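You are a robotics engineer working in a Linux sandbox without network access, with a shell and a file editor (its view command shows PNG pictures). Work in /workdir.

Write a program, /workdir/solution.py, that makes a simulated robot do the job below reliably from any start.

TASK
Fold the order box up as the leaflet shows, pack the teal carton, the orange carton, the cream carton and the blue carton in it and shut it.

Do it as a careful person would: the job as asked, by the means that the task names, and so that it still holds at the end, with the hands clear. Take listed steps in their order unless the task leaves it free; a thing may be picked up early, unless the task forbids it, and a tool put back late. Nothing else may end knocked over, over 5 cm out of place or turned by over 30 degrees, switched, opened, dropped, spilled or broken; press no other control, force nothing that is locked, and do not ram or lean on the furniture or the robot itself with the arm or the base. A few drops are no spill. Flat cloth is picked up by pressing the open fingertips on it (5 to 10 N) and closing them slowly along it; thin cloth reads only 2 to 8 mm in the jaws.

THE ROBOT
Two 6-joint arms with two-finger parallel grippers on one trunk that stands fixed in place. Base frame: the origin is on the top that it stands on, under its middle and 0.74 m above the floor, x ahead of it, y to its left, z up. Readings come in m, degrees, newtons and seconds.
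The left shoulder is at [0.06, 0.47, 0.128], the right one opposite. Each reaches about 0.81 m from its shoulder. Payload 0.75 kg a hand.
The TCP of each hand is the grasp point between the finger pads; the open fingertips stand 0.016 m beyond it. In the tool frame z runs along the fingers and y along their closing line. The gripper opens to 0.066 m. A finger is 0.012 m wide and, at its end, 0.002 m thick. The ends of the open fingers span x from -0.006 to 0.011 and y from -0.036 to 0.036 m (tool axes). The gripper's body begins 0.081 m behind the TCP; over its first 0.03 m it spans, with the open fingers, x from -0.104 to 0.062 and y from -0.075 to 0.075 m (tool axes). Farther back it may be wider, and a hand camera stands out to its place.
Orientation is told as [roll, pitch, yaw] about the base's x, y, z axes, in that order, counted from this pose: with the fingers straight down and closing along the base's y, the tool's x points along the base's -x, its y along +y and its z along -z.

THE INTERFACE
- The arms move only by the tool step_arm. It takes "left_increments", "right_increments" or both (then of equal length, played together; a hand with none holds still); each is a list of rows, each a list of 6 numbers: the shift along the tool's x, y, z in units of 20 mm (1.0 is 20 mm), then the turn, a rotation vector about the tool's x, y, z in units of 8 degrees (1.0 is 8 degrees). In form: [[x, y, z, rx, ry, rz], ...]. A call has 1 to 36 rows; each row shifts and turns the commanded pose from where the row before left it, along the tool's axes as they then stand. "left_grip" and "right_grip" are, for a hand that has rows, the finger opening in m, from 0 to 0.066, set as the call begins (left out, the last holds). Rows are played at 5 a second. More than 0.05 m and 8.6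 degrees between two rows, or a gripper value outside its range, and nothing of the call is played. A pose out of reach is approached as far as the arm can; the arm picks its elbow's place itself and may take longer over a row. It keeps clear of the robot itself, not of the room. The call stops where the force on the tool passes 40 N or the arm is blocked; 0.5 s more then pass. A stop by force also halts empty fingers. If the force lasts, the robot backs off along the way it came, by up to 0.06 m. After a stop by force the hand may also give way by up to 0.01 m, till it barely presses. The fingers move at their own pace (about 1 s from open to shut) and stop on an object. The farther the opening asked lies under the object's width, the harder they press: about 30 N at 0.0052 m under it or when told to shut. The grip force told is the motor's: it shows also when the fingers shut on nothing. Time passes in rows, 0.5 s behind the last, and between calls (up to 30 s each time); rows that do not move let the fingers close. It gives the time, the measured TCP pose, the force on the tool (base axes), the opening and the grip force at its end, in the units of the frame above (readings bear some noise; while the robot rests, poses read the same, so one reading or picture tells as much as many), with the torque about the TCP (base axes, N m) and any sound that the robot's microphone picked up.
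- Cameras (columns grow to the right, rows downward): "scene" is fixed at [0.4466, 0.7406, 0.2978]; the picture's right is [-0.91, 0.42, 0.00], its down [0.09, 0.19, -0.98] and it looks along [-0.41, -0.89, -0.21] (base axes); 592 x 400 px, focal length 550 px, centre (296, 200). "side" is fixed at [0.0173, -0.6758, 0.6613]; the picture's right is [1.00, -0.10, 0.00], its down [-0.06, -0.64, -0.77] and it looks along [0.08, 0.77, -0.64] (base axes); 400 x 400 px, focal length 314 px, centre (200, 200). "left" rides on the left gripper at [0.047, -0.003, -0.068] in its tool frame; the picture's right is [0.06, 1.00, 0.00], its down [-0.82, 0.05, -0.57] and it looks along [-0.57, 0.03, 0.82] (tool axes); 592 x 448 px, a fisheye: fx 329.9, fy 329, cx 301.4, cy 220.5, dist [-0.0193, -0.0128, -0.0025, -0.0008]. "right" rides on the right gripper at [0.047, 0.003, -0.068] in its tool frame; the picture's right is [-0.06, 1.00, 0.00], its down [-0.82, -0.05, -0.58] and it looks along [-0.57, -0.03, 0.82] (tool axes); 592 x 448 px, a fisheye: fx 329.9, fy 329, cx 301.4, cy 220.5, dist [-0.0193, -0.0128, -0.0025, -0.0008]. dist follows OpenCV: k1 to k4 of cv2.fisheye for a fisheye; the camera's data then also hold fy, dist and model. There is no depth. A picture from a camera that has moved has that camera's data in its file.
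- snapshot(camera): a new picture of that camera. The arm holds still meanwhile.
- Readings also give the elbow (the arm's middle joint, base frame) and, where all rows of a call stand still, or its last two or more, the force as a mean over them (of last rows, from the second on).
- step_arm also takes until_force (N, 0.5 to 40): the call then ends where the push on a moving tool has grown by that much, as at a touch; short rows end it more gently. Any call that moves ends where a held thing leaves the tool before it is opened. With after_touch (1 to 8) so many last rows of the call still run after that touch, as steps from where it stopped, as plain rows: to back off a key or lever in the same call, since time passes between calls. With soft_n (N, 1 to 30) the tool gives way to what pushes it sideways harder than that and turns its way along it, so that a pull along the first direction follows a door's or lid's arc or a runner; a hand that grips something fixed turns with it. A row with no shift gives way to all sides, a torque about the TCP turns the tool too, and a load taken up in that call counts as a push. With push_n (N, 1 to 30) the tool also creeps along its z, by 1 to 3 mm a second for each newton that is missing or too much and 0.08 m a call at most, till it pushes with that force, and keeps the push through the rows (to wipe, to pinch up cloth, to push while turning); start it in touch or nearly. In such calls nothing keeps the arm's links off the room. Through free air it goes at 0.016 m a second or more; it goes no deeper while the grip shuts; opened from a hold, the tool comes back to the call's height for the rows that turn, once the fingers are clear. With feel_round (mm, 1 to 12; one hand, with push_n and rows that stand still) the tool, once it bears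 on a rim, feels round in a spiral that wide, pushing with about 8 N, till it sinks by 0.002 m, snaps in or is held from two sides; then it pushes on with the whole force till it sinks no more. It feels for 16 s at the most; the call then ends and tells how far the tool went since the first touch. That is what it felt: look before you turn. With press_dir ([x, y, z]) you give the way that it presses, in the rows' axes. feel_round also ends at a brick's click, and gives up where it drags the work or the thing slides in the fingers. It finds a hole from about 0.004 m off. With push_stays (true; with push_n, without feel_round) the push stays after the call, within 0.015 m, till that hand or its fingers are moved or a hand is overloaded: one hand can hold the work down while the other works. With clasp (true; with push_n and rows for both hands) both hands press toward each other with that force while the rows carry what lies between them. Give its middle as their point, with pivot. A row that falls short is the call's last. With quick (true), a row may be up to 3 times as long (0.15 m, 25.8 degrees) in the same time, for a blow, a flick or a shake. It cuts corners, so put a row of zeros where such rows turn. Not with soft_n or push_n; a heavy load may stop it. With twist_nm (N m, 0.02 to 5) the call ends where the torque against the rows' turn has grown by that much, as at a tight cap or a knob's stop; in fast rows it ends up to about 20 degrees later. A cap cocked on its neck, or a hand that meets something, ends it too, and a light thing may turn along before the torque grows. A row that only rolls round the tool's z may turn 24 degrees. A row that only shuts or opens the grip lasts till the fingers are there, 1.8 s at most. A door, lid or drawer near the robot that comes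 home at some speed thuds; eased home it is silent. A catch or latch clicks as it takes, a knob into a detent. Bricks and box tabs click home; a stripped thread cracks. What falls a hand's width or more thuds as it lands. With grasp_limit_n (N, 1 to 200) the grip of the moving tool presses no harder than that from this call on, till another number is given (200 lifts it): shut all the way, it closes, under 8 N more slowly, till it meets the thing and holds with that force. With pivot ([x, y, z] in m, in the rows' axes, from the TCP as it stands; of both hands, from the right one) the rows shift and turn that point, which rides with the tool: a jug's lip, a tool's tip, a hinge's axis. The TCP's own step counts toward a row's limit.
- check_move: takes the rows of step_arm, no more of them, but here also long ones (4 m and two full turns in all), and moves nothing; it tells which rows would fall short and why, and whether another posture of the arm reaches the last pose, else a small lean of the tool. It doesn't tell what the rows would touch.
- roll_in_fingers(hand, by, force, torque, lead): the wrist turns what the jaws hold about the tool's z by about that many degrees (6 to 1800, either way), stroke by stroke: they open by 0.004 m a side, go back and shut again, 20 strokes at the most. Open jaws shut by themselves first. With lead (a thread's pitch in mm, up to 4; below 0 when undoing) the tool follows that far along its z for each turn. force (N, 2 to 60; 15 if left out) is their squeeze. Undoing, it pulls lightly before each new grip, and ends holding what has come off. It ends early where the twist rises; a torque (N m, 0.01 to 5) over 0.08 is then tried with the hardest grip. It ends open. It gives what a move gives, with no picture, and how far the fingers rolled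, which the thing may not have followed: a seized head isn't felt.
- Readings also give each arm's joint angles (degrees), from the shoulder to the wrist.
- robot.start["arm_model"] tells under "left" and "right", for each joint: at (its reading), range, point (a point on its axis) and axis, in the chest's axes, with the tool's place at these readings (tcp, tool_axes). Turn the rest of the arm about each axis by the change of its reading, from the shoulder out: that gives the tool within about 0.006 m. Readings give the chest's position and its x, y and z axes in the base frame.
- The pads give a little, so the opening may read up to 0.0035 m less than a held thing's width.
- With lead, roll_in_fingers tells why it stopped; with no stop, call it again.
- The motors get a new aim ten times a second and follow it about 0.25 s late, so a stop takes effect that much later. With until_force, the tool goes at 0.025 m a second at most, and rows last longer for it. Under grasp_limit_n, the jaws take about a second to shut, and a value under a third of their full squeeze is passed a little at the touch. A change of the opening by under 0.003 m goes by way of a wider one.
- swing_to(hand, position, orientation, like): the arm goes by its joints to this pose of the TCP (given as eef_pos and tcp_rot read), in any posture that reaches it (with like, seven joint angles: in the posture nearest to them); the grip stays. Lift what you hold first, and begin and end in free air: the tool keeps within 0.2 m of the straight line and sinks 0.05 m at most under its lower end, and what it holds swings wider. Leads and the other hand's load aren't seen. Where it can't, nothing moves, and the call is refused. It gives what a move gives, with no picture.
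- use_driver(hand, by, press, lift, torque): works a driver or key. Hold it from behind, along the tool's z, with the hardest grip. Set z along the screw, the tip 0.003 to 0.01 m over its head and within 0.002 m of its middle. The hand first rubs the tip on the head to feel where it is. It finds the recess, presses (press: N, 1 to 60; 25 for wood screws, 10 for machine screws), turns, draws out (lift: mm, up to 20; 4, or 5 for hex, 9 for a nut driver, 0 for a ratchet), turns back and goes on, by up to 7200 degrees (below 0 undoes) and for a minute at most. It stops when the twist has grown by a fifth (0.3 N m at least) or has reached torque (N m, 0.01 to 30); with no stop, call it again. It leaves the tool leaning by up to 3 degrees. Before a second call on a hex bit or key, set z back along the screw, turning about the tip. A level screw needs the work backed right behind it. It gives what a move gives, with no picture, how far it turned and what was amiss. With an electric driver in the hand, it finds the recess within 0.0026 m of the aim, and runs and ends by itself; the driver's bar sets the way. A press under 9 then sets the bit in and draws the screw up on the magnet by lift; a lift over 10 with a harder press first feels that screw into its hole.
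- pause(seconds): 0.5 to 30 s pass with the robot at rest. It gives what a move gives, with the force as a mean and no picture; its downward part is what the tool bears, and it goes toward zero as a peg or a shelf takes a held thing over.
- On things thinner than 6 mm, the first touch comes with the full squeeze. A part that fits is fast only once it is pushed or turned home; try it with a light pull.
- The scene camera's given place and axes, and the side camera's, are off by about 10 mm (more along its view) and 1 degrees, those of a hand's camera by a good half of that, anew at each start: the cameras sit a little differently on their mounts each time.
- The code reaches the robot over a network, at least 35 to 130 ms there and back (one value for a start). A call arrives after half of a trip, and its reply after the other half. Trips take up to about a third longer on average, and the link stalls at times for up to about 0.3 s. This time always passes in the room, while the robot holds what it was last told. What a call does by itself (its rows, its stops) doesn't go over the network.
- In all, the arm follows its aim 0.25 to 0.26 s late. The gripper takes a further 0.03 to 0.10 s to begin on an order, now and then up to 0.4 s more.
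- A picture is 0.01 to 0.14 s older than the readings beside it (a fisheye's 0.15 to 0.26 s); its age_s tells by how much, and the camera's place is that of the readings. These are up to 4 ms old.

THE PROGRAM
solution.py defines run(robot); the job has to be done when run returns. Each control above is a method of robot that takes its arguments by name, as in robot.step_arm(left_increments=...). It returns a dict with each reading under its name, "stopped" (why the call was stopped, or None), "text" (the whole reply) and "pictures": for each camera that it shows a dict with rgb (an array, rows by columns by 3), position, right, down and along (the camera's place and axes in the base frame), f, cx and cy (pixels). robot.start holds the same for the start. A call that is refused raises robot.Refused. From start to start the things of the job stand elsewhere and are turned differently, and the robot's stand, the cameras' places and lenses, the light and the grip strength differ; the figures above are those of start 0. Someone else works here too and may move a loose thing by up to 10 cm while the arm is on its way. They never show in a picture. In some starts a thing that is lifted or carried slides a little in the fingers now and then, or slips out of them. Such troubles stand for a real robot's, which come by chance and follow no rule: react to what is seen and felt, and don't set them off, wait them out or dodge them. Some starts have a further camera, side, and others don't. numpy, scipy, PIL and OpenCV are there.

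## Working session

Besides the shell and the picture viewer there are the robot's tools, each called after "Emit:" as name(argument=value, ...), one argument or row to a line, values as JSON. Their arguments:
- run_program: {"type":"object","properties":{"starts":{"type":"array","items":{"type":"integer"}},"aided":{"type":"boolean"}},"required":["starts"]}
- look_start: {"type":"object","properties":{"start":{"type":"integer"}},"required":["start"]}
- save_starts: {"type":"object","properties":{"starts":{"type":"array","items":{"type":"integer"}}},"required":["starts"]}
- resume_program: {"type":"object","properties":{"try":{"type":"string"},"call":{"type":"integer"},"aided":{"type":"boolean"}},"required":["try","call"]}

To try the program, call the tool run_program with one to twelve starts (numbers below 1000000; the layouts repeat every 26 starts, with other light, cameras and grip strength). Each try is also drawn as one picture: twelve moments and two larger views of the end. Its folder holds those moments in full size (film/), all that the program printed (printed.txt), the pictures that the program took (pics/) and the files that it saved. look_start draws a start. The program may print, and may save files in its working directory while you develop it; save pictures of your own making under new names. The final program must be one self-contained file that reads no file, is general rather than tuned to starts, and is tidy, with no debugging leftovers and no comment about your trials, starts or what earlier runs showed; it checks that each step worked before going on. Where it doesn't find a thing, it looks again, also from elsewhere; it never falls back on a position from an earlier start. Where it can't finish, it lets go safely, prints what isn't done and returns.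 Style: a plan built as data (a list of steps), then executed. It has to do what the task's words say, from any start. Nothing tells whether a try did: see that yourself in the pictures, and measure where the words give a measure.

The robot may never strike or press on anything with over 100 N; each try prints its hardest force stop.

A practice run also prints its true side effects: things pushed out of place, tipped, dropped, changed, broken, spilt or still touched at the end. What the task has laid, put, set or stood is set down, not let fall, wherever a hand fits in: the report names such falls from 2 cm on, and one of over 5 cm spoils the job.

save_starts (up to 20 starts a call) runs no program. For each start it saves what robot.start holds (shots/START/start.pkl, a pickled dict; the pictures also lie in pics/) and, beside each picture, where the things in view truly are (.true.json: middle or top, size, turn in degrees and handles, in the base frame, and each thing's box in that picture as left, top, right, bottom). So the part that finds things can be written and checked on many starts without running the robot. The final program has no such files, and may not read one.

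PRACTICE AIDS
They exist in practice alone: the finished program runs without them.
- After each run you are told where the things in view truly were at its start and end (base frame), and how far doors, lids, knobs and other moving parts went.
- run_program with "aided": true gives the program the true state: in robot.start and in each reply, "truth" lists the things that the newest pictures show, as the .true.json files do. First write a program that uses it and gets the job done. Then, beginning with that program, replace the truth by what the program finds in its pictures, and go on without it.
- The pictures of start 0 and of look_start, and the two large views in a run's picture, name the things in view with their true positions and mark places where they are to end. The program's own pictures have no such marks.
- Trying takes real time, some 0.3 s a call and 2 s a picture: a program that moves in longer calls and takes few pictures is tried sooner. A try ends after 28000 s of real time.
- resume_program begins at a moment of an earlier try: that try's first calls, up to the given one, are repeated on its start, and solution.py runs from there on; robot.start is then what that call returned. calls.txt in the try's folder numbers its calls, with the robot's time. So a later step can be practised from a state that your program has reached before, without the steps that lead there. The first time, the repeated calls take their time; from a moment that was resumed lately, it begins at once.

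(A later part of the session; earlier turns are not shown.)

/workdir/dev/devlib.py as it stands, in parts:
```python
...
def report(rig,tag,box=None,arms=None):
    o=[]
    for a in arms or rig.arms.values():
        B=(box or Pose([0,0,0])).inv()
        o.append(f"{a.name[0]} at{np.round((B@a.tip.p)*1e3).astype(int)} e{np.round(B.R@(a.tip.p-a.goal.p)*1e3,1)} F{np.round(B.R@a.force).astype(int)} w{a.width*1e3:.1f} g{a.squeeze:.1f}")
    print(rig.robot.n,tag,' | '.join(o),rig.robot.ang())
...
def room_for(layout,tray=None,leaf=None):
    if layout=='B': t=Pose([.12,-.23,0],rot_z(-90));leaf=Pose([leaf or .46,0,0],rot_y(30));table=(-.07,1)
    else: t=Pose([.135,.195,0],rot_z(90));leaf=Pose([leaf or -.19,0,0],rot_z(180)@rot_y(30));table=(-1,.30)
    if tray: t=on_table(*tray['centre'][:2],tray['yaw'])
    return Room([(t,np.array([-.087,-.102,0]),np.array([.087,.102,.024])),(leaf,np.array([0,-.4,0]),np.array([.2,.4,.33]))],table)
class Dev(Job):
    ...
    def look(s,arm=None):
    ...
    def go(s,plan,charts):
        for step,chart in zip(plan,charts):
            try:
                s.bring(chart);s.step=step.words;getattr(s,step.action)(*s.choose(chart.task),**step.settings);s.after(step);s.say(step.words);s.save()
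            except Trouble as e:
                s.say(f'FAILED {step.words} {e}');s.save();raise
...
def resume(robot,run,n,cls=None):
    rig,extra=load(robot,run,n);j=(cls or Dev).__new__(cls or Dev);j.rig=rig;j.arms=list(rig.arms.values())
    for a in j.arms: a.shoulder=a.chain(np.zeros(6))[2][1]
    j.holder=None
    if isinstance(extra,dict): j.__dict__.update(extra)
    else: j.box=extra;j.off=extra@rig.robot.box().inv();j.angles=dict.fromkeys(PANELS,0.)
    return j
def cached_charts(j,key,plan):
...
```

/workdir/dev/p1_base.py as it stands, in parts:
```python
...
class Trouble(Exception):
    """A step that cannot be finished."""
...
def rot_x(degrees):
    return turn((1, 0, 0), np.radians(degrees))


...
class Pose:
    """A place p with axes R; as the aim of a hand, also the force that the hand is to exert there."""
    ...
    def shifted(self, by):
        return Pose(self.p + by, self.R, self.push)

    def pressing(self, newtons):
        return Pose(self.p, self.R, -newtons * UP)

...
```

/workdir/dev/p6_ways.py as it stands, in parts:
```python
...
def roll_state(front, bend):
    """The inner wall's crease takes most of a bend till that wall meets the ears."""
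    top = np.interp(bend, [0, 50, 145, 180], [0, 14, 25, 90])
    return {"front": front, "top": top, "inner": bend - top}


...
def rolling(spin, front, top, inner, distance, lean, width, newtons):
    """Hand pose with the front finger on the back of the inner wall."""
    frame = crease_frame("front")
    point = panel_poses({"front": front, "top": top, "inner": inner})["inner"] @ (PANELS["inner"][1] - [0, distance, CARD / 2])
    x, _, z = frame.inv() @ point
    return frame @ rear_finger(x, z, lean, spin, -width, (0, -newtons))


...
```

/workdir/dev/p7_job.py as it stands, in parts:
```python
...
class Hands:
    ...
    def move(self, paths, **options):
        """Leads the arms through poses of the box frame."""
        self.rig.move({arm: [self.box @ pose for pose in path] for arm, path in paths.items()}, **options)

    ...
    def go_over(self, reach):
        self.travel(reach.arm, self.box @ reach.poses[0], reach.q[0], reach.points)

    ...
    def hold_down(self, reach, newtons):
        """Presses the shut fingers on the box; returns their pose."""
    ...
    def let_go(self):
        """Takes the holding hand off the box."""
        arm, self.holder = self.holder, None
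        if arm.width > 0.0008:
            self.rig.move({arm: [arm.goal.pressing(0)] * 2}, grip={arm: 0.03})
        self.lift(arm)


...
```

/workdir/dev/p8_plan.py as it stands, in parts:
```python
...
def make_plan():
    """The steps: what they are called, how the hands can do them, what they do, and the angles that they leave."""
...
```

```bash
cd /workdir && cat dev/devlib.py dev/fake.py; cut -c1-280 runs/042_start24/printed.txt | head -30; ls runs/042_start24 runs/042_start24/pics | head -60
```

```text
import glob,pickle,time,sys,os
for _f in sorted(glob.glob('/workdir/dev/p[0-9]*_*.py')): exec(compile(open(_f).read(),_f,'exec'))
np.set_printoptions(precision=2,suppress=True,linewidth=200)
class Spy:
    """wraps robot: counts calls, keeps truth"""
    def __init__(s,robot,n=0):
        s.robot=robot;s.start=robot.start;s.Refused=robot.Refused;s.n=n;s.truth={};s.take(robot.start);s.last=robot.start
    def take(s,r):
        s.fresh=set()
        for t in r.get('truth') or []: n=t['name'].replace('order box ','');s.truth[n]=t;s.fresh.add(n)
    def __getattr__(s,name):
        def f(**k):
            r=getattr(s.robot,name)(**k);s.n+=1
            if name!='check_move': s.take(r)
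            if name not in('snapshot','check_move'): s.last=r
            x=[l for l in r['text'].split('\n') if not l.startswith(('left_','right_','t:','chest','left joints','right joints','stops so far','taken'))]
            if x and name!='check_move': print('  !!',s.n,x)
            return r
        return f
    def box(s):
        t=s.truth['order box'];return on_table(t['centre'][0],t['centre'][1],t['yaw'])
    def ang(s):
        t=s.truth.get('order box')
        if not t: return ''
        return f"box {t['centre']} {t['yaw']} t{t['tilt']} "+' '.join(''.join(w[0] for w in n.split())+f"={t['now']:.0f}"+('' if n in s.fresh else '?') for n,t in s.truth.items() if abs(t.get('now',0))>.7)
def report(rig,tag,box=None,arms=None):
    o=[]
    for a in arms or rig.arms.values():
        B=(box or Pose([0,0,0])).inv()
        o.append(f"{a.name[0]} at{np.round((B@a.tip.p)*1e3).astype(int)} e{np.round(B.R@(a.tip.p-a.goal.p)*1e3,1)} F{np.round(B.R@a.force).astype(int)} w{a.width*1e3:.1f} g{a.squeeze:.1f}")
    print(rig.robot.n,tag,' | '.join(o),rig.robot.ang())
def dump(rig,extra=None):
    pickle.dump(({n:a.__dict__ for n,a in rig.arms.items()},extra,rig.robot.truth),open(f'state{rig.robot.n}.pkl','wb'));print('STATE',rig.robot.n)
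def load(robot,run,n):
    d,extra,truth=pickle.load(open(glob.glob(f'/workdir/runs/{run}*/state{n}.pkl')[0],'rb'))
    rig=Rig.__new__(Rig);rig.robot=Spy(robot,n);rig.robot.truth={**truth,**rig.robot.truth};rig.arms={}
    for k,v in d.items(): a=Arm.__new__(Arm);a.__dict__.update(v);rig.arms[k]=a
    return rig,extra

def room_for(layout,tray=None,leaf=None):
    if layout=='B': t=Pose([.12,-.23,0],rot_z(-90));leaf=Pose([leaf or .46,0,0],rot_y(30));table=(-.07,1)
    else: t=Pose([.135,.195,0],rot_z(90));leaf=Pose([leaf or -.19,0,0],rot_z(180)@rot_y(30));table=(-1,.30)
    if tray: t=on_table(*tray['centre'][:2],tray['yaw'])
    return Room([(t,np.array([-.087,-.102,0]),np.array([.087,.102,.024])),(leaf,np.array([0,-.4,0]),np.array([.2,.4,.33]))],table)
class Dev(Job):
    pics=True
    def look(s,arm=None):
        R=s.rig.robot
        for a in [arm] if arm else s.arms:
            if s.pics:
                pic=s.rig.picture(a.name)
                pickle.dump((pic,dict(a.__dict__),s.box,dict(s.angles),R.truth,R.fresh,s.off),open(f'view{R.n}.pkl','wb'))
        s.box=s.off@R.box()
        for n,t in R.truth.items():
            k={'front wall':'front','wall top':'top','inner wall':'inner','back wall':'back','lid flap':'flap'}.get(n,n.replace('lid ',''))
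            if k in PANELS and 'now' in t and n in R.fresh: s.angles[k]=t['now']
    def choose(s,task):
        def d(x): p=x.poses[1];return f'{x.arm.name[0]} c{x.cost*1e3:.0f} {np.round(p.p*1e3).astype(int)} z{np.round(p.R[:,2],1)} x{np.round(p.R[:,0],1)} q5 {np.degrees(np.abs(x.q[:,4]).min()):.0f}'
        r=Job.choose(s,task)
        print(f'   use room {r[0].room*1e3:.0f}',' || '.join(d(x) for x in r if x),r[1] and f'gap {gap_between(r[0].points,r[1].points)*1e3:.0f}')
        return r
    def go(s,plan,charts):
        for step,chart in zip(plan,charts):
            try:
                s.bring(chart);s.step=step.words;getattr(s,step.action)(*s.choose(chart.task),**step.settings);s.after(step);s.say(step.words);s.save()
            except Trouble as e:
                s.say(f'FAILED {step.words} {e}');s.save();raise
    def after(s,step): pass
    def save(s): dump(s.rig,{k:v for k,v in s.__dict__.items() if k not in('rig','arms','room')})
    def say(s,tag): print('##',s.rig.robot.n,tag,s.rig.robot.ang())
def resume(robot,run,n,cls=None):
    rig,extra=load(robot,run,n);j=(cls or Dev).__new__(cls or Dev);j.rig=rig;j.arms=list(rig.arms.values())
    for a in j.arms: a.shoulder=a.chain(np.zeros(6))[2][1]
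    j.holder=None
    if isinstance(extra,dict): j.__dict__.update(extra)
    else: j.box=extra;j.off=extra@rig.robot.box().inv();j.angles=dict.fromkeys(PANELS,0.)
    return j
def cached_charts(j,key,plan):
    import hashlib
    h=hashlib.md5(''.join(open(f).read() for f in sorted(glob.glob('/workdir/dev/p[56]_*.py'))).encode()+repr([(s.task.__name__,s.settings.get('top'),s.settings.get('place'),s.result) for s in plan]).encode()).hexdigest()[:8]
    f=f'/workdir/tmp/charts_{key}_{h}.pkl'
    if os.path.exists(f): return pickle.load(open(f,'rb'))
    c=make_charts(plan,dict.fromkeys(PANELS,0.),j.arms,j.room)
    try: pickle.dump(c,open(f,'wb'))
    except OSError: pass
    return c

LOG=[]
_take=Rig.take
def _logged(rig,reply):
    r=_take(rig,reply)
    if isinstance(rig.robot,Spy):
        LOG.append((rig.robot.n,{n:dict(q=a.q.copy(),qc=a.q_command.copy(),way=a.way.copy(),F=a.force,M=reply[n+'_moment'],w=a.width,g=a.squeeze,push=a.goal.push,e=a.tip.p-a.goal.p) for n,a in rig.arms.items()}))
        pickle.dump(LOG,open('log.pkl','wb'))
    return r
Rig.take=_logged
import sys; sys.path.insert(0,'/workdir/dev')
import devlib; from devlib import *
devlib.report=lambda *a,**k:None
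class FakeRobot:
    class Refused(Exception): pass
    def __init__(s,n): s.start=pickle.load(open(f'/workdir/shots/{n}/start.pkl','rb'));s.n=0;s.t=0;s.truth={}
    def pause(s,seconds): s.t+=seconds+.5
    def ang(s): return ''
class FakeRig(Rig):
    def take(s,r): pass
    def settle(s,a,q): a.q=q.copy()
    def play(s,plans,grip,options):
        n=len(next(iter(plans.values())));s.robot.t+=n*.2+.6;s.robot.n+=1;j=s.job
        for a in grip: a.width=max(grip[a],0)
        worst={}
        for i in range(n):
            for a,p in plans.items():
                aim=a.chain(p[i][3])[0];d,t=a.command.gap(aim)
                if d>.05 or t>8.6: print('  ?? row too long',d,t)
                if np.abs(p[i][1]-a.q_goal).max()>.35: print('  ?? joint jump',np.degrees(p[i][1]-a.q_goal))
                a.goal,a.q_goal,a.way,a.q_command=p[i];a.q=a.q_goal;a.command=aim;a.squeeze=8
            if i%2 and i<n-1: continue
            P=[j.points_of(a) for a in j.arms]
            g={'hands':gap_between(*P),'room':min(j.room.gaps(p).min() for p in P)}
            for k,v in g.items(): worst[k]=min(worst.get(k,1),v)
        bad={k:round(v*1e3) for k,v in worst.items() if v<.007}
        if bad: print('  ?? gaps',s.robot.n,bad)
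    def swing(s,a,tip,q):
        q=a.joints_for(tip,q,a.way);s.robot.t+=1.2+np.abs(q-a.q).max()*.6;s.robot.n+=1
        a.goal,a.q_goal,a.q=tip,q,q;a.command=a.chain(q)[0]
class Dry(Dev):
    def __init__(s,n,layout=None):
        r=FakeRobot(n);s.rig=FakeRig(r);s.rig.job=s;s.arms=list(s.rig.arms.values());s.angles=dict.fromkeys(PANELS,0.);s.holder=None
        from layouts import truth
        b=truth(n)['order box'];s.box=on_table(*b['centre'][:2],b['yaw']);s.room=room_for('A' if b['yaw']>0 else 'B',truth(n).get('picking tray'))
        for a in s.arms: t=parking_place(a);s.rig.swing(a,t,a.joints_along(t)[0])
    def look(s,arm=None): pass
    def save(s): pass
    def after(s,step): s.angles.update(step.result)
    def prise_up(s,name,work,hold,**k):
        s.hold_down(hold,20);s.go_over(work);devlib.print=lambda *a:None;s.prise(work,**k);del devlib.print;s.angles[name]=10
    def say(s,tag): print('##',s.rig.robot.n,tag,f't={s.rig.robot.t:.0f} cpu={time.process_time():.0f}')

def itinerary(j,plan,charts):
    box=j.box;o=[]
    for st,c in zip(plan,charts):
        cell=cell_of(box)
        if c.there[cell]>c.total[cell]:
            r=c.route(box);box=r[-1];o.append(f'\n   ->({box.p[0]*100:.0f},{box.p[1]*100:.0f},{box.yaw:.0f})n{len(r)} toll{max(c.toll[cell_of(b)] for b in r):.0f}/{c.toll[cell]:.0f}')
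        o.append(''.join(w[0] for w in st.words.replace('the ','').split())+f':{c.task.room_at(j.arms,box,j.room)*1e3:.0f}')
    print(f'total {charts[0].total[cell_of(j.box)]:.0f}',*o)
if __name__=='__main__':
    j=Dry(int(sys.argv[1]));plan=make_plan();charts=make_charts(plan,dict(j.angles),j.arms,j.room);print(sys.argv[1],'charts',time.process_time())
    itinerary(j,plan,charts)
    if len(sys.argv)>2: j.go(plan,charts)
   use room 20 l c0 [   0 -184   34] z[ 0.   0.3 -0.9] x[ 1. -0. -0.] q5 53 || r c9 [  0 100   3] z[-0.  -0.5 -0.9] x[ 0.   0.9 -0.5] q5 33 gap 40
174 roll (42.65, 12.5, 27.1, 0.02, 20, 0.05, 0) l at[   1 -141   48] e[ 0.5 -2.5 -2.8] F[ 2 -3 -6] w49.7 g0.1 box [0.311, 0.191, 0.003] 162.0 t1 lbe=85 ls=87? lfe=86 bw=1 fw=40 wt=16 iw=33 rbe=85 rs=90? rfe=88
175 roll (60, 18, 38, 0.018, 20, 0.045, 0) l at[   0 -118   57] e[ 0.2 -6.3 -2.5] F[ 3 -4 -4] w44.5 g0.0 box [0.311, 0.19, 0.002] 162.0 t0 lbe=85 ls=87? lfe=86 fw=59 wt=16 iw=34 rbe=85 rs=90? rfe=88
176 roll (88, 22, 42, 0.014, 15, 0.036, 2) l at[  0 -78  60] e[-0.1 -1.5  1. ] F[ 7 -4  4] w36.4 g0.2 box [0.311, 0.19, 0.002] 162.0 t0 lbe=85 ls=87 lfe=90 fw=89 wt=20 iw=37 rbe=85 rs=90? rfe=90
177 roll (90, 50, 42, 0.014, 10, 0.032, 8) l at[  0 -70  53] e[-0.2 -2.6  1. ] F[ 7 -4 10] w32.5 g0.3 box [0.311, 0.19, 0.002] 162.0 t0 lbe=85 ls=87 lfe=90 fw=90 wt=39 iw=51 rbe=85 rs=90? rfe=90
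178 roll (90, 90, 42, 0.016, 6, 0.028, 12) l at[  5 -62  33] e[ 4.8  3.5 -5.3] F[-3  2  8] w28.1 g1.9 box [0.311, 0.19, 0.002] 162.0 t0 lbe=85 ls=87? lfe=89 fw=86 wt=83 iw=53 rbe=85 rs=90 rfe=89
179 roll (90, 88, 60, 0.022, 3, 0.023, 10) l at[  4 -62  27] e[ 3.9  0.7 -4.6] F[ 6 -2  4] w26.3 g2.2 box [0.311, 0.19, 0.002] 162.0 t0 lbe=85 ls=87? lfe=90 fw=88 wt=89 iw=59 rbe=85 rs=90 rfe=90
180 roll (90, 80, 85, 0.028, 0, 0.017, 6) l at[  3 -63  25] e[3.3 1.  0.9] F[10 -4 12] w18.2 g7.7 box [0.311, 0.19, 0.002] 162.0 t0 lbe=85 ls=87? lfe=90 fw=89 wt=94 iw=66 rbe=85 rs=90 rfe=90
181 roll (90, 90, 90, 0.032, 0, 0.01, 4) l at[  3 -63  25] e[3.2 4.6 7.4] F[ 6  3 28] w17.2 g33.0 box [0.311, 0.19, 0.002] 161.0 t0 lbe=85 ls=87? lfe=90 fw=89 wt=91 iw=70 rbe=85 rs=90 rfe=90
182 home l at[  3 -64  25] e[3.3 4.2 7.2] F[ 7  3 27] w16.9 g32.9 | r at[  2 101   5] e[ 2.4 -0.3 -0.7] F[-1 -5 18] w0.0 g23.4 box [0.311, 0.19, 0.002] 161.0 t0 lbe=85 ls=87? lfe=90 fw=89 wt=91 iw=71 rbe=85 rs=90 rfe=90
## 185 FAILED roll the inner wall into its slots the inner wall has not caught box [0.311, 0.19, 0.002] 161.0 t0 lbe=85 ls=90 lfe=87 fw=50 wt=51 iw=37 rbe=85 rs=90? rfe=89
STATE 185
Traceback (most recent call last):
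  File "solution.py", line 8, in run
    script(j,7)
    ~~~~~~^^^^^
  File "solution.py", line 5, in script
    j.go(plan[first:last],charts[first:last])
    ~~~~^^^^^^^^^^^^^^^^^^^^^^^^^^^^^^^^^^^^^
  File "/workdir/dev/devlib.py", line 65, in go
    s.bring(chart);s.step=step.words;getattr(s,step.action)(*s.choose(chart.task),**step.settings);s.after(step);s.say(step.words);s.save()
                                     ~~~~~~~~~~~~~~~~~~~~~~^^^^^^^^^^^^^^^^^^^^^^^^^^^^^^^^^^^^^^^
  File "/workdir/dev/p7_job.py", line 302, in roll_front
    raise Trouble("the inner wall has not caught")
devlib.Trouble: the inner wall has not caught
runs/042_start24:
calls.txt
film
film.png
log.pkl
pics
printed.txt
solution.py
state185.pkl
view172.pkl
view185.pkl

runs/042_start24/pics:
203_left.json
203_left.png
208_left.json
208_left.png
222_left.json
222_left.png
```

View /workdir/runs/042_start24/film.png

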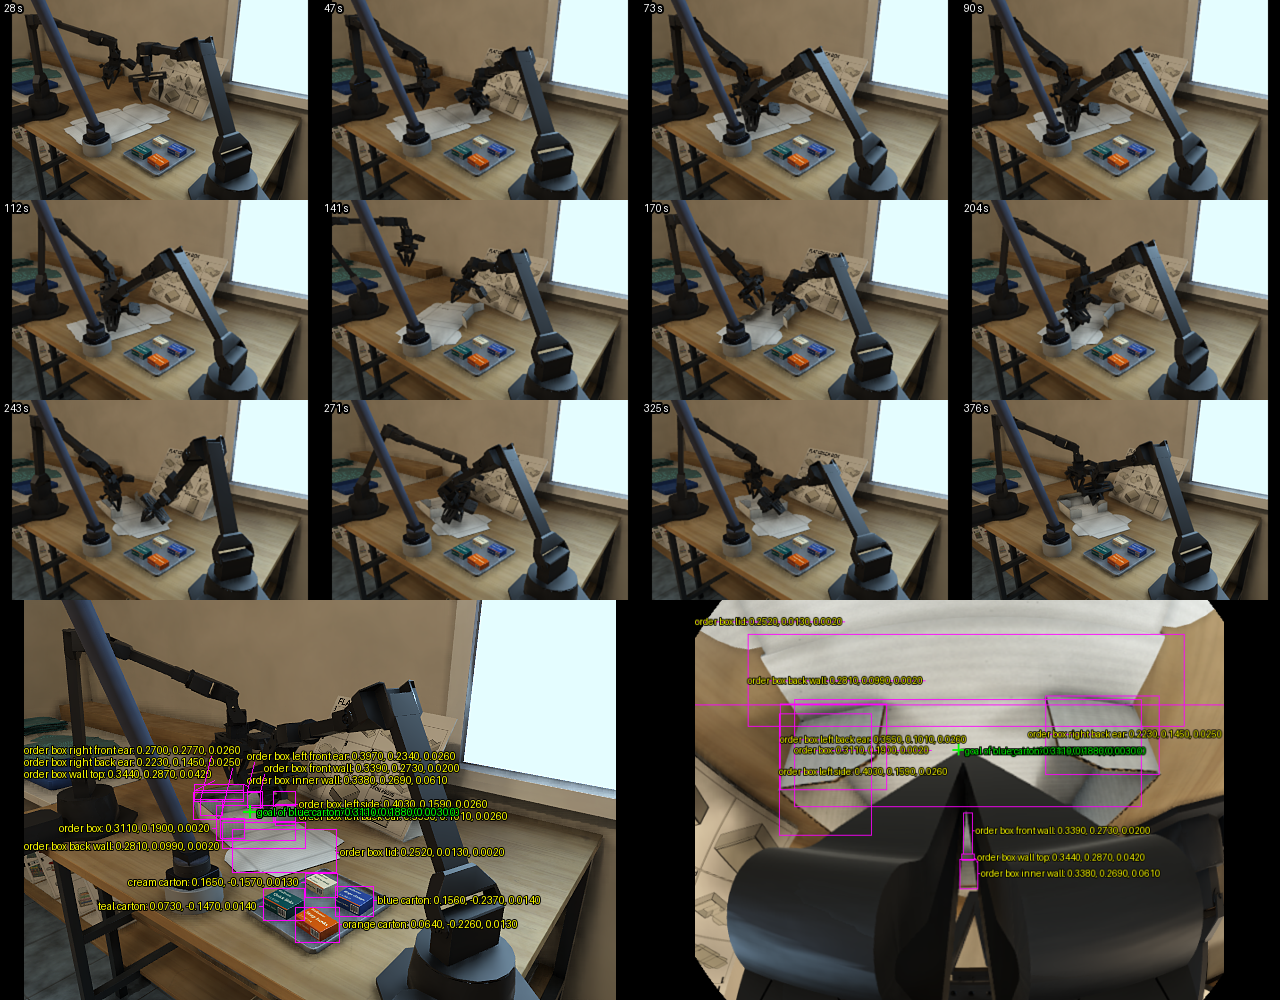

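```bash
cd /workdir && cat dev/p4_vision.py dev/survey0.py; ls runs/042_start24/film; cat runs/042_start24/calls.txt | tail -22 | cut -c1-200
```

```text
# ---------------------------------------------------------------- seeing

class View:
    """A picture of a hand camera, with the readings of its arm."""

    def __init__(self, picture, arm):
        self.arm, self.q, self.way, self.width = arm, arm.q.copy(), arm.way.copy(), arm.width
        self.torque = arm.weight_torque(self.q)
        self.rgb = np.asarray(picture["rgb"]).astype(np.float32)
        self.focal, self.centre = np.array([picture["f"], picture["fy"]]), np.array([picture["cx"], picture["cy"]])
        self.dist = np.asarray(picture["dist"], float)
        self.grey = gaussian_filter(self.rgb.mean(axis=2), 0.6)
        self.white = float(np.percentile(self.rgb.min(axis=2), 92))
        dark = gaussian_filter(self.rgb.max(axis=2), 1.0) < max(45.0, 0.36 * self.white)
        dark = cv2.morphologyEx(dark.astype(np.uint8), cv2.MORPH_OPEN, np.ones((15, 15), np.uint8))
        self.blocked = cv2.dilate(dark, np.ones((11, 11), np.uint8))  # by the fingers or the lens's rim

    def camera(self, errors=None):
        arm = self.arm
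        errors = arm.errors if errors is None else errors
        return arm.chain(self.q + arm.deviation(self.torque, self.way, errors))[0] @ arm.mount(errors)

    def pixels(self, points):
        """Pixels of points in the camera's frame."""
        off = np.hypot(points[..., 0], points[..., 1]) + 1e-12
        angle = np.arctan2(off, points[..., 2])
        square, k = np.minimum(angle, 1.2) ** 2, self.dist
        radius = angle * (1 + square * (k[0] + square * (k[1] + square * (k[2] + square * k[3]))))
        return self.centre + self.focal * points[..., :2] * (radius / off)[..., None]

    def rays(self, pixels):
        lens = np.array([[self.focal[0], 0, self.centre[0]], [0, self.focal[1], self.centre[1]], [0, 0, 1]])
        flat = cv2.fisheye.undistortPoints(np.asarray(pixels, float).reshape(-1, 1, 2), lens, self.dist).reshape(-1, 2)
        return np.c_[flat, np.ones(len(flat))]

    @staticmethod
    def sample(image, pixels, outside=np.nan, order=1):
        return map_coordinates(image, [pixels[..., 1], pixels[..., 0]], order=order, cval=outside)

    def from_above(self, grid):
        """Colours seen at the places of a grid in the base frame, and where there is a free view."""
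        pixels = self.pixels(self.camera().inv() @ grid).astype(np.float32)
        colours = cv2.remap(self.rgb, pixels[..., 0], pixels[..., 1], cv2.INTER_LINEAR)
        return colours, self.sample(self.blocked, pixels, outside=1, order=0) == 0


def finger_corners(view, side):
    """The two corners of one open fingertip (side -1: at the picture's left), in pixels."""
    light = gaussian_filter(view.rgb.max(axis=2), 0.7)
    roll = rot_z(3.4 if view.arm.name == "left" else -3.4)[:2, :2]
    shape = np.array([[60 * side, 26], [0, 0], [-4 * side, 29], [20 * side, 88]]) @ roll.T

    def along_edges(shape):
        rows = []
        for i in range(3):
            length = np.linalg.norm(shape[i + 1] - shape[i])
            way = (shape[i + 1] - shape[i]) / length
            rows += [(*(shape[i] + way * t), -side * way[1], side * way[0], i) for t in np.arange(5, length - 4, 2.0)]
        rows = np.array(rows)
        return rows[:, :2], rows[:, 2:4], rows[:, 4]

    points, normals, _ = along_edges(shape)
    shifts = np.stack(np.meshgrid(np.arange(-60, 61, 2) + 301 + side * 118, np.arange(96, 230, 2)), -1).reshape(-1, 1, 2)
    outer, inner = (np.log(view.sample(light, shifts + points + k * normals, 0) + 15) for k in (3, -3))
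    score = np.minimum(outer - inner, 0.6).mean(axis=1)
    if score.max() < 0.45:
        return None
    shape = shape + shifts[score.argmax(), 0]
    reach = np.arange(-6, 6.1, 0.25)
    for _ in range(2):
        points, normals, edge = along_edges(shape)
        profile = view.sample(light, points[:, None] + normals[:, None] * reach[:, None], 0)
        found = points + normals * reach[2:-2][(profile[:, 4:] - profile[:, :-4]).argmax(axis=1)][:, None]
        lines = [cv2.fitLine(found[edge == i].astype(np.float32), cv2.DIST_HUBER, 0.3, 0.01, 0.01).ravel() for i in range(3)]
        for i, (a, b) in enumerate(zip(lines, lines[1:]), 1):
            shape[i] = a[2:] + a[:2] * np.linalg.lstsq(np.array([a[:2], -b[:2]]).T, b[2:] - a[2:], rcond=None)[0][0]
        for i, line in ((0, lines[0]), (3, lines[2])):
            shape[i] = line[2:] + line[:2] * ((shape[i] - line[2:]) @ line[:2])
    return shape[1:3]


def fingertips_in_camera(view):
    """The middle of the open fingertips in the camera's frame, or None."""
    corners = [finger_corners(view, side) for side in (-1, 1)]
    if corners[0] is None or corners[1] is None:
        return None
    across, middles = view.arm.nominal_mount.R[1] * view.width, []
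    for a, b in zip(view.rays(corners[0]), view.rays(corners[1])):
        depth = np.linalg.lstsq(np.array([-a, b]).T, across, rcond=None)[0]
        middles.append((a * depth[0] + b * depth[1]) / 2)
    return np.mean(middles, axis=0) if abs(np.linalg.norm(middles[0] - middles[1]) - 0.0104) < 0.001 else None


def find_blank(views):
    """Rough pose of the flat blank: where its outline best covers what is white on the table."""
    cell = 0.004
    xs, ys = np.arange(-0.45, 0.75, cell), np.arange(-0.6, 0.6, cell)
    grid = np.stack([*np.meshgrid(xs, ys), np.full((len(ys), len(xs)), CARD)], -1)
    votes = np.zeros(grid.shape[:2], np.float32)
    for view in views:
        colours, free = view.from_above(grid)
        least = colours.min(axis=2)
        near = np.linalg.norm(grid - view.camera().p, axis=2) < 0.7
        white = np.percentile(least[free & near], 93)
        votes += (free & near) * np.where((least > 0.68 * white) & (least > 0.75 * colours.max(axis=2)), 1, -1)
    votes, best, half = np.clip(votes, -1, 1).astype(np.float32), (-np.inf, None), 82
    for yaw in np.arange(-180, 180, 3.0):
        mask = np.zeros((2 * half + 1,) * 2, np.uint8)
        for *_, outline in PANELS.values():
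            cv2.fillPoly(mask, [np.round((outline @ rot_z(yaw)[:2, :2].T / cell + half) * 8).astype(np.int32)], 1, shift=3)
        template = 2.0 * mask - cv2.dilate(mask, np.ones((13, 13), np.uint8))
        score = cv2.matchTemplate(votes, template.astype(np.float32), cv2.TM_CCORR) / np.abs(template).sum()
        row, column = np.unravel_index(score.argmax(), score.shape)
        if score.max() > best[0]:
            best = (score.max(), on_table(xs[column + half], ys[row + half], yaw))
    return best[1] if best[0] > 0.4 else None


def fit_flat(view, box, searches=(24, 14, 8, 4, 3)):
    """Pose of the camera in the frame of the flat blank and its information matrix; None if the edges do not fit."""
    points = np.c_[EDGE_PLACE, np.full(len(EDGE_PLACE), CARD)]
    outward = np.c_[EDGE_NORMAL, np.zeros(len(points))]
    along = np.cross(UP, outward)
    camera = box.inv() @ view.camera()
    for search in searches:
        seen = camera.inv()
        pixels = view.pixels(seen @ points)
        normal = (view.pixels(seen @ (points + along * 1e-4)) - pixels)[:, ::-1] * [1, -1]
        normal *= np.sign(((view.pixels(seen @ (points + outward * 1e-4)) - pixels) * normal).sum(axis=1))[:, None]
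        normal /= np.linalg.norm(normal, axis=1)[:, None] + 1e-12
        reach = np.arange(-search - 1, search + 1.1, 0.25)
        profile = view.sample(view.grey, pixels[:, None] + normal[:, None] * reach[:, None])
        drop = np.nan_to_num(profile[:, :-8] - profile[:, 8:])
        best = drop.argmax(axis=1)
        found = pixels + normal * reach[4:-4][best][:, None]
        free = view.sample(view.blocked, pixels, outside=1, order=0) == 0
        use = free & (view.sample(view.blocked, found, outside=1, order=0) == 0) & (drop.max(axis=1) > 0.08 * view.white)
        use &= (best > 0) & (best < drop.shape[1] - 1)
        if use.sum() < 60:
            return None

        def nudged(x):
            return Pose(camera.p + x[:3], exp_rot(x[3:]) @ camera.R)

        def misses(x):
            return np.r_[((view.pixels(nudged(x).inv() @ points[use]) - found[use]) * normal[use]).sum(axis=1),
                         x * search * [20, 20, 20, 5, 5, 5]]

        fit = least_squares(misses, np.zeros(6), loss="cauchy", f_scale=search * 0.15, x_scale=0.01, max_nfev=15)
        camera = nudged(fit.x)
    view.share = (np.abs(fit.fun[:-6]) < 0.8).sum() / free.sum()
    return (camera, fit.jac.T @ fit.jac) if view.share > 0.55 else None


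def calibrate(arms, sightings, tips, boxes):
    """Fits the arms' errors and the poses of the blank to sightings: (view, number of the pose, camera, information)."""
    count = len(ERROR_SPREAD)
    floor = np.diag(np.r_[[0.0005] * 3, np.radians([0.12] * 3)] ** 2)
    weights = [np.linalg.cholesky(np.linalg.inv(0.5 * np.linalg.inv(info) + floor)).T for *_, info in sightings]

    def unpack(x):
        errors = {arm: x[i * count:(i + 1) * count] * ERROR_SPREAD for i, arm in enumerate(arms)}
        moves = x[len(arms) * count:].reshape(-1, 3)
        return errors, [on_table(*(np.r_[box.p[:2], box.yaw] + move * [0.01, 0.01, 2])) for box, move in zip(boxes, moves)]

    def misses(x):
        errors, poses = unpack(x)
        rows = [x[:len(arms) * count]]
        for (view, number, camera, _), weight in zip(sightings, weights):
            model = poses[number].inv() @ view.camera(errors[view.arm])
            rows.append(weight @ np.r_[model.p - camera.p, log_rot(model.R @ camera.R.T)])
        rows += [(arm.mount(errors[arm]) @ tips[arm] - TIP - [0, 0, 0.0003]) / 0.0004 for arm in arms if arm in tips]
        return np.concatenate(rows)

    first = np.r_[np.concatenate([arm.errors / ERROR_SPREAD for arm in arms]), np.zeros(3 * len(boxes))]
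    fit = least_squares(misses, first, loss="soft_l1", f_scale=2.0, max_nfev=8, diff_step=None)
    errors, poses = unpack(fit.x)
    for arm in arms:
        arm.errors = errors[arm]
        arm.goal = arm.true_tool(arm.q_goal, arm.way) @ Pose(TIP)
    return poses, fit.fun[len(arms) * count:][:6 * len(sightings)].reshape(-1, 6)

def survey(rig):
    L,R=rig.arms['left'],rig.arms['right'];arms=[L,R]
    t=time.process_time()
    for a in arms: rig.sync(a)
    rig.move({L:[Pose([.2,.25,.22],hand_rot(-90))],R:[Pose([.2,-.25,.22],hand_rot(90))]},pace=.03)
    views=[View(rig.picture(a.name),a) for a in arms]
    for a in arms:a.learn_trailing()
    box=find_blank(views);print('blank',box.p*1e3,box.yaw,rig.robot.ang(),time.process_time()-t)
    S=[];tips={a:[] for a in arms}
    def add(v):
        f=fit_flat(v,box);tp=fingertips_in_camera(v)
        if tp is not None: tips[v.arm].append(tp)
        if f: S.append((v,0,*f))
        else: print('no fit',getattr(v,'share',0))
    for v in views: add(v)
    cal=lambda:calibrate(arms,S,{a:np.median(tips[a],0) for a in arms if tips[a]},[box])
    (box,),res=cal()
    for (u,v,z,hd,ln,sp) in [(.15,.05,.1,0,0,0),(.17,.03,.06,0,30,0),(.16,.04,.1,0,30,70),(.15,0,.1,0,0,-50),(.16,.08,.1,0,30,-70),(.15,.1,.12,0,-10,40)]:
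        P={}
        for a in arms:
            s=np.sign((box.inv()@a.points[0])[0]);P[a]=[box@Pose([s*u,v,z],hand_rot(90+90*s+hd*s,ln,sp*s))]
        rig.move(P,pace=.03);report(rig,'cal',box)
        for a in arms: a.learn_trailing();add(View(rig.picture(a.name),a))
    (box,),res=cal()
    print('blank',box.p*1e3,box.yaw,np.abs(res).max(1),np.array([s[0].share for s in S]),time.process_time()-t)
    for a in arms: print(np.degrees(a.errors[:6]),a.errors[6:9]*1e3,np.degrees(a.errors[9:]),'\n fr',np.degrees(a.friction),np.degrees(a.bias),np.std(tips[a],0)*1e3)
    return box
00_28s.png
01_47s.png
02_73s.png
03_90s.png
04_112s.png
05_141s.png
06_170s.png
07_204s.png
08_243s.png
09_271s.png
10_325s.png
11_376s.png
164 345.3 s step_arm
165 347.7 s step_arm
166 349.7 s step_arm
167 349.8 s snapshot
168 353.7 s swing_to
169 356.0 s step_arm
170 357.2 s step_arm
171 358.3 s swing_to
172 358.4 s snapshot
173 360.4 s step_arm
174 361.7 s step_arm
175 363.3 s step_arm
176 365.1 s step_arm
177 366.1 s step_arm
178 367.1 s step_arm
179 368.4 s step_arm
180 369.9 s step_arm
181 370.9 s step_arm
182 372.1 s step_arm
183 374.5 s step_arm
184 376.3 s step_arm
185 376.4 s snapshot
```

```bash
cd /workdir && grep -n -E "roll|home|FAILED|bend" runs/041_start24/printed.txt | cut -c1-260; grep -n -E "roll|home" runs/040_start24/printed.txt | cut -c1-260; grep -n -B2 -A22 "def roll_front" old/dev_ctx5/p7_job.py | head -60; ls shots/24 shots/24/pics
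```

```text
48:## 167 bend the front wall up box [0.311, 0.19, 0.002] 162.0 t0 lbe=85 ls=87 lfe=86 fw=26 wt=12 iw=27 rbe=85 rs=90 rfe=88
51:174 roll (25.3, 39.6, 20, 0.05) l at[   0 -160   40] e[ 0.4 -3.7  0.1] F[-7 -5  0] w49.7 g0.1 box [0.312, 0.191, 0.002] 162.0 t0 lbe=85 ls=87? lfe=86 fw=22 wt=18 iw=39 rbe=85 rs=90? rfe=88
52:175 roll (42.65, 39.6, 20, 0.05) l at[   0 -141   54] e[ 0.5 -1.8 -2.3] F[ 1 -3 -7] w49.7 g0.0 box [0.312, 0.191, 0.002] 162.0 t0 lbe=85 ls=87? lfe=86 fw=37 wt=18 iw=37 rbe=85 rs=90? rfe=88
53:176 roll (60, 55, 20, 0.05) l at[   0 -114   68] e[ 0.4 -4.1 -0.7] F[ 1 -4 -4] w49.5 g0.1 box [0.312, 0.191, 0.002] 162.0 t1 lbe=85 ls=87? lfe=86 fw=59 wt=18 iw=36 rbe=85 rs=90? rfe=88
54:177 roll (88, 68, 18, 0.05) l at[  0 -69  65] e[ 0.  -5.6  0.4] F[ 8 -5  1] w49.7 g0.0 box [0.312, 0.191, 0.002] 162.0 t0 lbe=85 ls=87 lfe=90 fw=90 wt=20 iw=38 rbe=85 rs=90? rfe=90
55:178 roll (90, 95, 10, 0.047) l at[ -1 -60  52] e[-1.  -3.4  1.5] F[ 7 -4  4] w47.1 g0.0 box [0.312, 0.191, 0.002] 162.0 t0 lbe=85 ls=87 lfe=90 fw=90 wt=34 iw=57 rbe=85 rs=90? rfe=90
56:179 roll (90, 115, 5, 0.042) l at[ -2 -57  43] e[-2.1 -0.6  2.4] F[ 8 -4  5] w42.1 g0.6 box [0.312, 0.191, 0.002] 162.0 t0 lbe=85 ls=87 lfe=90 fw=90 wt=42 iw=68 rbe=85 rs=90? rfe=90
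57:180 roll (90, 135, 2, 0.035) l at[ -4 -57  35] e[-3.6  2.6  4.3] F[ 3 -1  6] w35.4 g0.6 box [0.312, 0.191, 0.002] 162.0 t0 lbe=85 ls=87 lfe=90 fw=90 wt=43 iw=84 rbe=85 rs=90? rfe=90
58:181 roll (90, 155, 0, 0.025) l at[ -3 -62  26] e[-2.8  1.   2.8] F[-2  1  8] w24.3 g1.7 box [0.312, 0.191, 0.002] 161.0 t0 lbe=85 ls=88 lfe=90 fw=88 wt=41 iw=111 rbe=85 rs=90? rfe=90
59:182 roll (90, 175, 0, 0.012) l at[ -3 -66  21] e[-3.   0.1  5.7] F[ 0  2 10] w12.9 g6.1 box [0.312, 0.191, 0.002] 161.0 t0 lbe=85 ls=88 lfe=90 fw=90 wt=46 iw=124 rbe=85 rs=90? rfe=90
60:183 home l at[ -3 -68  19] e[-3.1  0.2  5.1] F[-1  2 11] w8.1 g27.7 | r at[  2 100   5] e[ 1.5 -1.2 -0.8] F[-1 -7 18] w0.0 g23.8 box [0.312, 0.191, 0.002] 161.0 t0 lbe=85 ls=88 lfe=90 fw=91 wt=57 iw=122 rbe=85 rs=90? rfe=90
62:## 187 roll the inner wall into its slots box [0.312, 0.191, 0.002] 161.0 t0 lbe=85 ls=88 lfe=87 fw=51 wt=29 iw=68 rbe=85 rs=90? rfe=89
68:## 205 FAILED fold the left wing up a move was cut short: stopped in row 3 (left hand): the force on the tool passed its limit at 40 N (the readings are from after the stop); the commanded pose is now the measured one box [0.343, 0.202, 0.002] 150.0 t0 lbe=
10:174 roll (27.0, 35.2, 20, 0.05) l at[  -1 -157   42] e[-0.6 -1.1  0.3] F[-9 -6  3] w49.7 g0.1 box [0.184, 0.119, 0.002] -118.0 t0 lbe=85 ls=76? lfe=86 fw=26 wt=14 iw=40 rbe=84 rs=76? rfe=86
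11:175 roll (43.5, 35.2, 20, 0.05) l at[  -1 -142   56] e[-0.7 -2.3 -1.2] F[ 0 -1 -7] w49.7 g0.0 box [0.184, 0.119, 0.002] -118.0 t1 lbe=85 ls=76? lfe=86 fw=39 wt=13 iw=36 rbe=84 rs=76? rfe=86
12:176 roll (60, 55, 20, 0.05) l at[  -1 -111   68] e[-0.7 -2.6 -0.4] F[-7 -7  0] w49.5 g0.0 box [0.184, 0.119, 0.002] -118.0 t1 lbe=85 ls=76? lfe=86 fw=64 wt=13 iw=36 rbe=84 rs=76? rfe=86
13:177 roll (88, 68, 18, 0.05) l at[  1 -70  62] e[ 0.9 -9.2 -1.4] F[ -8 -15   5] w48.8 g0.0 box [0.184, 0.119, 0.002] -118.0 t0 lbe=85 ls=76? lfe=94 fw=91 wt=14 iw=48 rbe=84 rs=77 rfe=94
14:178 roll (90, 95, 10, 0.047) l at[  4 -62  54] e[ 4.4 -8.7  5.3] F[-10 -18  14] w45.8 g0.0 box [0.186, 0.115, 0.001] -117.0 t0 lbe=85 ls=76? lfe=93 fw=91 wt=13 iw=77 rbe=84 rs=78 rfe=93
15:179 roll (90, 115, 5, 0.042) l at[  5 -58  52] e[ 4.9 -5.  14.6] F[-16 -22  28] w40.0 g0.0 box [0.186, 0.115, 0.001] -117.0 t0 lbe=85 ls=76? lfe=93 fw=91 wt=16 iw=82 rbe=84 rs=79 rfe=93
17:## 180 FAILED roll the inner wall into its slots a move was cut short: stopped in row 2 (left hand): the force on the tool passed its limit at 41 N (the readings are from after the stop); the commanded pose is now the measured one box [0.186, 0.115, 0.002] 
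33:  File "/workdir/dev/p7_job.py", line 278, in roll_front
34:    self.move({arm: [rolling(work.spin, *stage)]}, grip={arm: stage[3]}, pace=0.007)
271-        self.look(arm)
272-
273:    def roll_front(self, work, hold):
274-        """Pushes the front wall up and squeezes the inner wall into its slots."""
275-        arm = work.arm
276-        self.hold_down(hold, 18)
277-        self.go_over(work)
278-        self.look(arm)
279-        self.move({arm: [work.poses[0], work.poses[1]]}, grip={arm: 0.05}, pace=0.012)
280-        for stage in ROLL:
281-            self.move({arm: [rolling(work.spin, *stage)]}, grip={arm: stage[3]}, pace=0.007)
282-            report(self.rig, f'roll {stage}', self.box, [arm])
283-        home = rolling(work.spin, 90, 180, 0, 0.01)
284-        self.move({arm: [home] * 3}, grip={arm: 0.0})
285-        report(self.rig, 'home', self.box)
286-        self.move({arm: [home, home, home.shifted(UP * 0.07)]}, grip={arm: 0.035}, pace=0.015)
287-        self.angles.update({**roll_state(90, 180), "left side": 90, "right side": 90})
288-        self.let_go()
289-        self.look(arm)
290-
291-    def raise_lid(self, work, hold):
292-        """Lifts the lid by its flap, so that the back wall's crease gives."""
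293-        arm = work.arm
294-        self.hold_down(hold, 18)
295-        self.go_over(work)
shots/24:
pics
start.pkl

shots/24/pics:
000_left.json
000_left.png
000_left.true.json
000_right.json
000_right.png
000_right.true.json
000_scene.json
000_scene.png
000_scene.true.json
000_side.json
000_side.png
000_side.true.json
```

```bash
cd /workdir
cat > solution.py <<'E'
import sys; sys.path.insert(0,'/workdir/dev')
import devlib; from devlib import *
R2=[(24,12,30,.02,20,.05,0),(60,18,38,.018,20,.045,0),(88,22,42,.014,15,.036,2),(90,50,42,.014,10,.032,6),(90,62,52,.016,6,.028,6),(90,60,80,.022,3,.023,2),(90,58,105,.025,0,.016,0),(90,60,120,.025,0,.009,0)]
class X(Dev):
    def roll_front(self, work, hold):
        arm = work.arm
        self.hold_down(hold, 18)
        self.go_over(work)
        self.look(arm)
        found = [self.angles[name] for name in ("front", "top", "inner")]
        first = rolling(work.spin, *found, *R2[0][3:])
        self.move({arm: [first.shifted([0, -0.024, 0.04]), first.shifted([0, -0.024, 0]), first]}, grip={arm: R2[0][5]}, pace=0.012)
        for stage in [(found[0] / 2 + 30, *found[1:], *R2[0][3:])] + R2[1:]:
            self.move({arm: [rolling(work.spin, *stage)]}, grip={arm: stage[5]}, pace=0.007)
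            report(self.rig, f'roll {stage}', self.box, [arm])
        home = rolling(work.spin, *R2[-1])
        self.move({arm: [home] * 3}, grip={arm: 0.0})
        report(self.rig, 'home', self.box)
        c=np.array([0,-.073,.051])
        def tilted(t,n):
            R=rot_x(-t);return (Pose(c-R@c,R)@home).pressing(n)
        for t,n in ((0,10),(0,18),(6,14),(12,14),(18,14),(24,14)):
            self.move({arm:[tilted(t,n)]},wait=1)
            report(self.rig, f'tilt {t} {n}', self.box,[arm])
        self.move({arm: [tilted(24,0),home, home.shifted(UP * 0.07)]}, grip={arm: 0.035}, pace=0.015)
        self.angles.update({**roll_state(90, 180), "left side": 90, "right side": 90})
        self.let_go()
        self.look(arm)
        if self.angles["front"] < 80:
            raise Trouble("the inner wall has not caught")
def script(j,first=0,last=99):
    j.room=room_for('B',dict(centre=[.116,-.192],yaw=-96),.49);plan=make_plan();charts=cached_charts(j,24,plan)
    j.go(plan[first:last],charts[first:last])
def run(robot):
    j=resume(robot,'041_start24',167,X)
    script(j,7)
E
```

```text
(no output)
```

Emit:
resume_program(
  try="041_start24",
  call=167,
  aided=true,
)

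```text
start 24: the program crashed; ended at 370 s after 13 calls; force stops 0; side effects: order front is still touched; order inner is still touched; order back is still touched; picture: runs/043_start24/film.png
truly, at the start (base frame, m): order box middle [0.165, 0.116, 0.002], turned -100.0 degrees; teal carton middle [0.073, -0.147, 0.014], turned -93.0 degrees; order box inside top [0.167, 0.116, 0.003], turned -100.0 degrees; orange carton middle [0.064, -0.226, 0.013], turned -99.0 degrees; cream carton middle [0.165, -0.157, 0.013], turned -99.0 degrees; blue carton middle [0.156, -0.237, 0.014], turned -93.0 degrees; order box left back ear middle [0.28, 0.218, 0.002], turned to 0.0 degrees (shut 90.0, open 0.0); order box left lid wing middle [0.37, 0.191, 0.002], turned to 0.0 degrees (shut 90.0, open 0.0); order box left side middle [0.186, 0.235, 0.002], turned to 0.0 degrees (shut 90.0, open 0.0); order box left front ear middle [0.09, 0.252, 0.002], turned to -0.0 degrees (shut 90.0, open 0.0); order box lid middle [0.348, 0.084, 0.002], turned to 0.0 degrees (shut 90.0, open 0.0); order box back wall middle [0.259, 0.099, 0.002], turned to -0.0 degrees (shut 90.0, open 0.0)
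truly, at the end (base frame, m): order box middle [0.312, 0.19, 0.002], turned 161.0 degrees; teal carton middle [0.073, -0.147, 0.014], turned -93.0 degrees; order box inside top [0.312, 0.189, 0.003], turned 161.0 degrees; orange carton middle [0.064, -0.226, 0.013], turned -99.0 degrees; cream carton middle [0.165, -0.157, 0.013], turned -99.0 degrees; blue carton middle [0.156, -0.237, 0.014], turned -93.0 degrees; order box wall top middle [0.335, 0.256, 0.049], turned to 94.3 degrees (shut 90.0, open 0.0); order box back wall middle [0.282, 0.1, 0.002], turned to -0.0 degrees (shut 90.0, open 0.0); order box inner wall middle [0.329, 0.238, 0.032], turned to 46.1 degrees (shut 90.0, open 0.0); order box front wall middle [0.335, 0.259, 0.026], turned to 88.0 degrees (shut 90.0, open 0.0); order box left front ear middle [0.398, 0.234, 0.026], turned to 89.5 degrees (shut 90.0, open 0.0); order box right front ear middle [0.271, 0.277, 0.026], turned to 89.5 degrees (shut 90.0, open 0.0); order box right back ear middle [0.224, 0.146, 0.025], turned to 84.8 degrees (shut 90.0, open 0.0); order box left back ear middle [0.355, 0.101, 0.025], turned to 84.8 degrees (shut 90.0, open 0.0); order box lid middle [0.252, 0.014, 0.002], turned to 0.1 degrees (shut 90.0, open 0.0); order box left side middle [0.404, 0.159, 0.026], turned to 90.0 degrees (shut 90.0, open 0.0)
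truly, parts that move: order box left back ear turns from 90 (shut) to 0 (open) degrees: 0 at the start, 0 to 84.8 on the way, 84.8 at the end; order box left lid wing turns from 90 (shut) to 0 (open) degrees: 0 at the start, 0 to 0.3 on the way, 0.3 at the end; order box left side turns from 90 (shut) to 0 (open) degrees: 0 at the start, 0 to 90 on the way, 90 at the end; order box left front ear turns from 90 (shut) to 0 (open) degrees: -0 at the start, -0 to 90.1 on the way, 89.5 at the end; order box lid turns from 90 (shut) to 0 (open) degrees: 0 at the start, 0 to 0.1 on the way, 0.1 at the end; order box back wall turns from 90 (shut) to 0 (open) degrees: -0 at the start, -0 to 1.7 on the way, -0 at the end; order box inner wall turns from 90 (shut) to 0 (open) degrees: 27.1 at the start, 27.1 to 50.1 on the way, 46.1 at the end; order box right back ear turns from 90 (shut) to 0 (open) degrees: 84.8 at the start, 84.8 to 84.8 on the way, 84.8 at the end
 62, 52, 0.016, 6, 0.028, 6) l at[ -1 -67  47] e[-0.6 -2.6  1. ] F[ 6 -4  7] w28.3 g0.1 box [0.312, 0.191, 0.002] 161.0 t0 lbe=85 ls=88 lfe=90 fw=90 wt=63 iw=50 rbe=85 rs=90? rfe=90
179 roll (90, 60, 80, 0.022, 3, 0.023, 2) l at[ -2 -63  38] e[-1.9 -1.2  1.8] F[ 7 -3  4] w23.7 g1.2 box [0.312, 0.19, 0.002] 161.0 t0 lbe=85 ls=90 lfe=89 fw=87 wt=90 iw=42 rbe=85 rs=90? rfe=90
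  !! 180 ['stopped in row 2 (left hand): the held thing left the tool; the commanded pose is now the measured one']
## 180 FAILED roll the inner wall into its slots a move was cut short: stopped in row 2 (left hand): the held thing left the tool; the commanded pose is now the measured one box [0.312, 0.19, 0.002] 161.0 t0 lbe=85 ls=90 lfe=90 fw=88 wt=94 iw=47 rbe=85 rs=90? rfe=90
STATE 180
Traceback (most recent call last):
  File "solution.py", line 36, in run
    script(j,7)
    ~~~~~~^^^^^
  File "solution.py", line 33, in script
    j.go(plan[first:last],charts[first:last])
    ~~~~^^^^^^^^^^^^^^^^^^^^^^^^^^^^^^^^^^^^^
  File "/workdir/dev/devlib.py", line 65, in go
    s.bring(chart);s.step=step.words;getattr(s,step.action)(*s.choose(chart.task),**step.settings);s.after(step);s.say(step.words);s.save()
                                     ~~~~~~~~~~~~~~~~~~~~~~^^^^^^^^^^^^^^^^^^^^^^^^^^^^^^^^^^^^^^^
  File "solution.py", line 14, in roll_front
    self.move({arm: [rolling(work.spin, *stage)]}, grip={arm: stage[5]}, pace=0.007)
    ~~~~~~~~~^^^^^^^^^^^^^^^^^^^^^^^^^^^^^^^^^^^^^^^^^^^^^^^^^^^^^^^^^^^^^^^^^^^^^^^
  File "/workdir/dev/p7_job.py", line 15, in move
    self.rig.move({arm: [self.box @ pose for pose in path] for arm, path in paths.items()}, **options)
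    ~~~~~~~~~~~~~^^^^^^^^^^^^^^^^^^^^^^^^^^^^^^^^^^^^^^^^^^^^^^^^^^^^^^^^^^^^^^^^^^^^^^^^^^^^^^^^^^^^^
  File "/workdir/dev/p2_arm.py", line 189, in move
    self.play({arm: plan[first:first + 36] for arm, plan in plans.items()}, grip or {}, options)
    ~~~~~~~~~^^^^^^^^^^^^^^^^^^^^^^^^^^^^^^^^^^^^^^^^^^^^^^^^^^^^^^^^^^^^^^^^^^^^^^^^^^^^^^^^^^^
  File "/workdir/dev/p2_arm.py", line 207, in play
    raise Trouble(f"a move was cut short: {reply['stopped'] or 'out of reach'}")
devlib.Trouble: a move was cut short: stopped in row 2 (left hand): the held thing left the tool; the commanded pose is now the measured one
```

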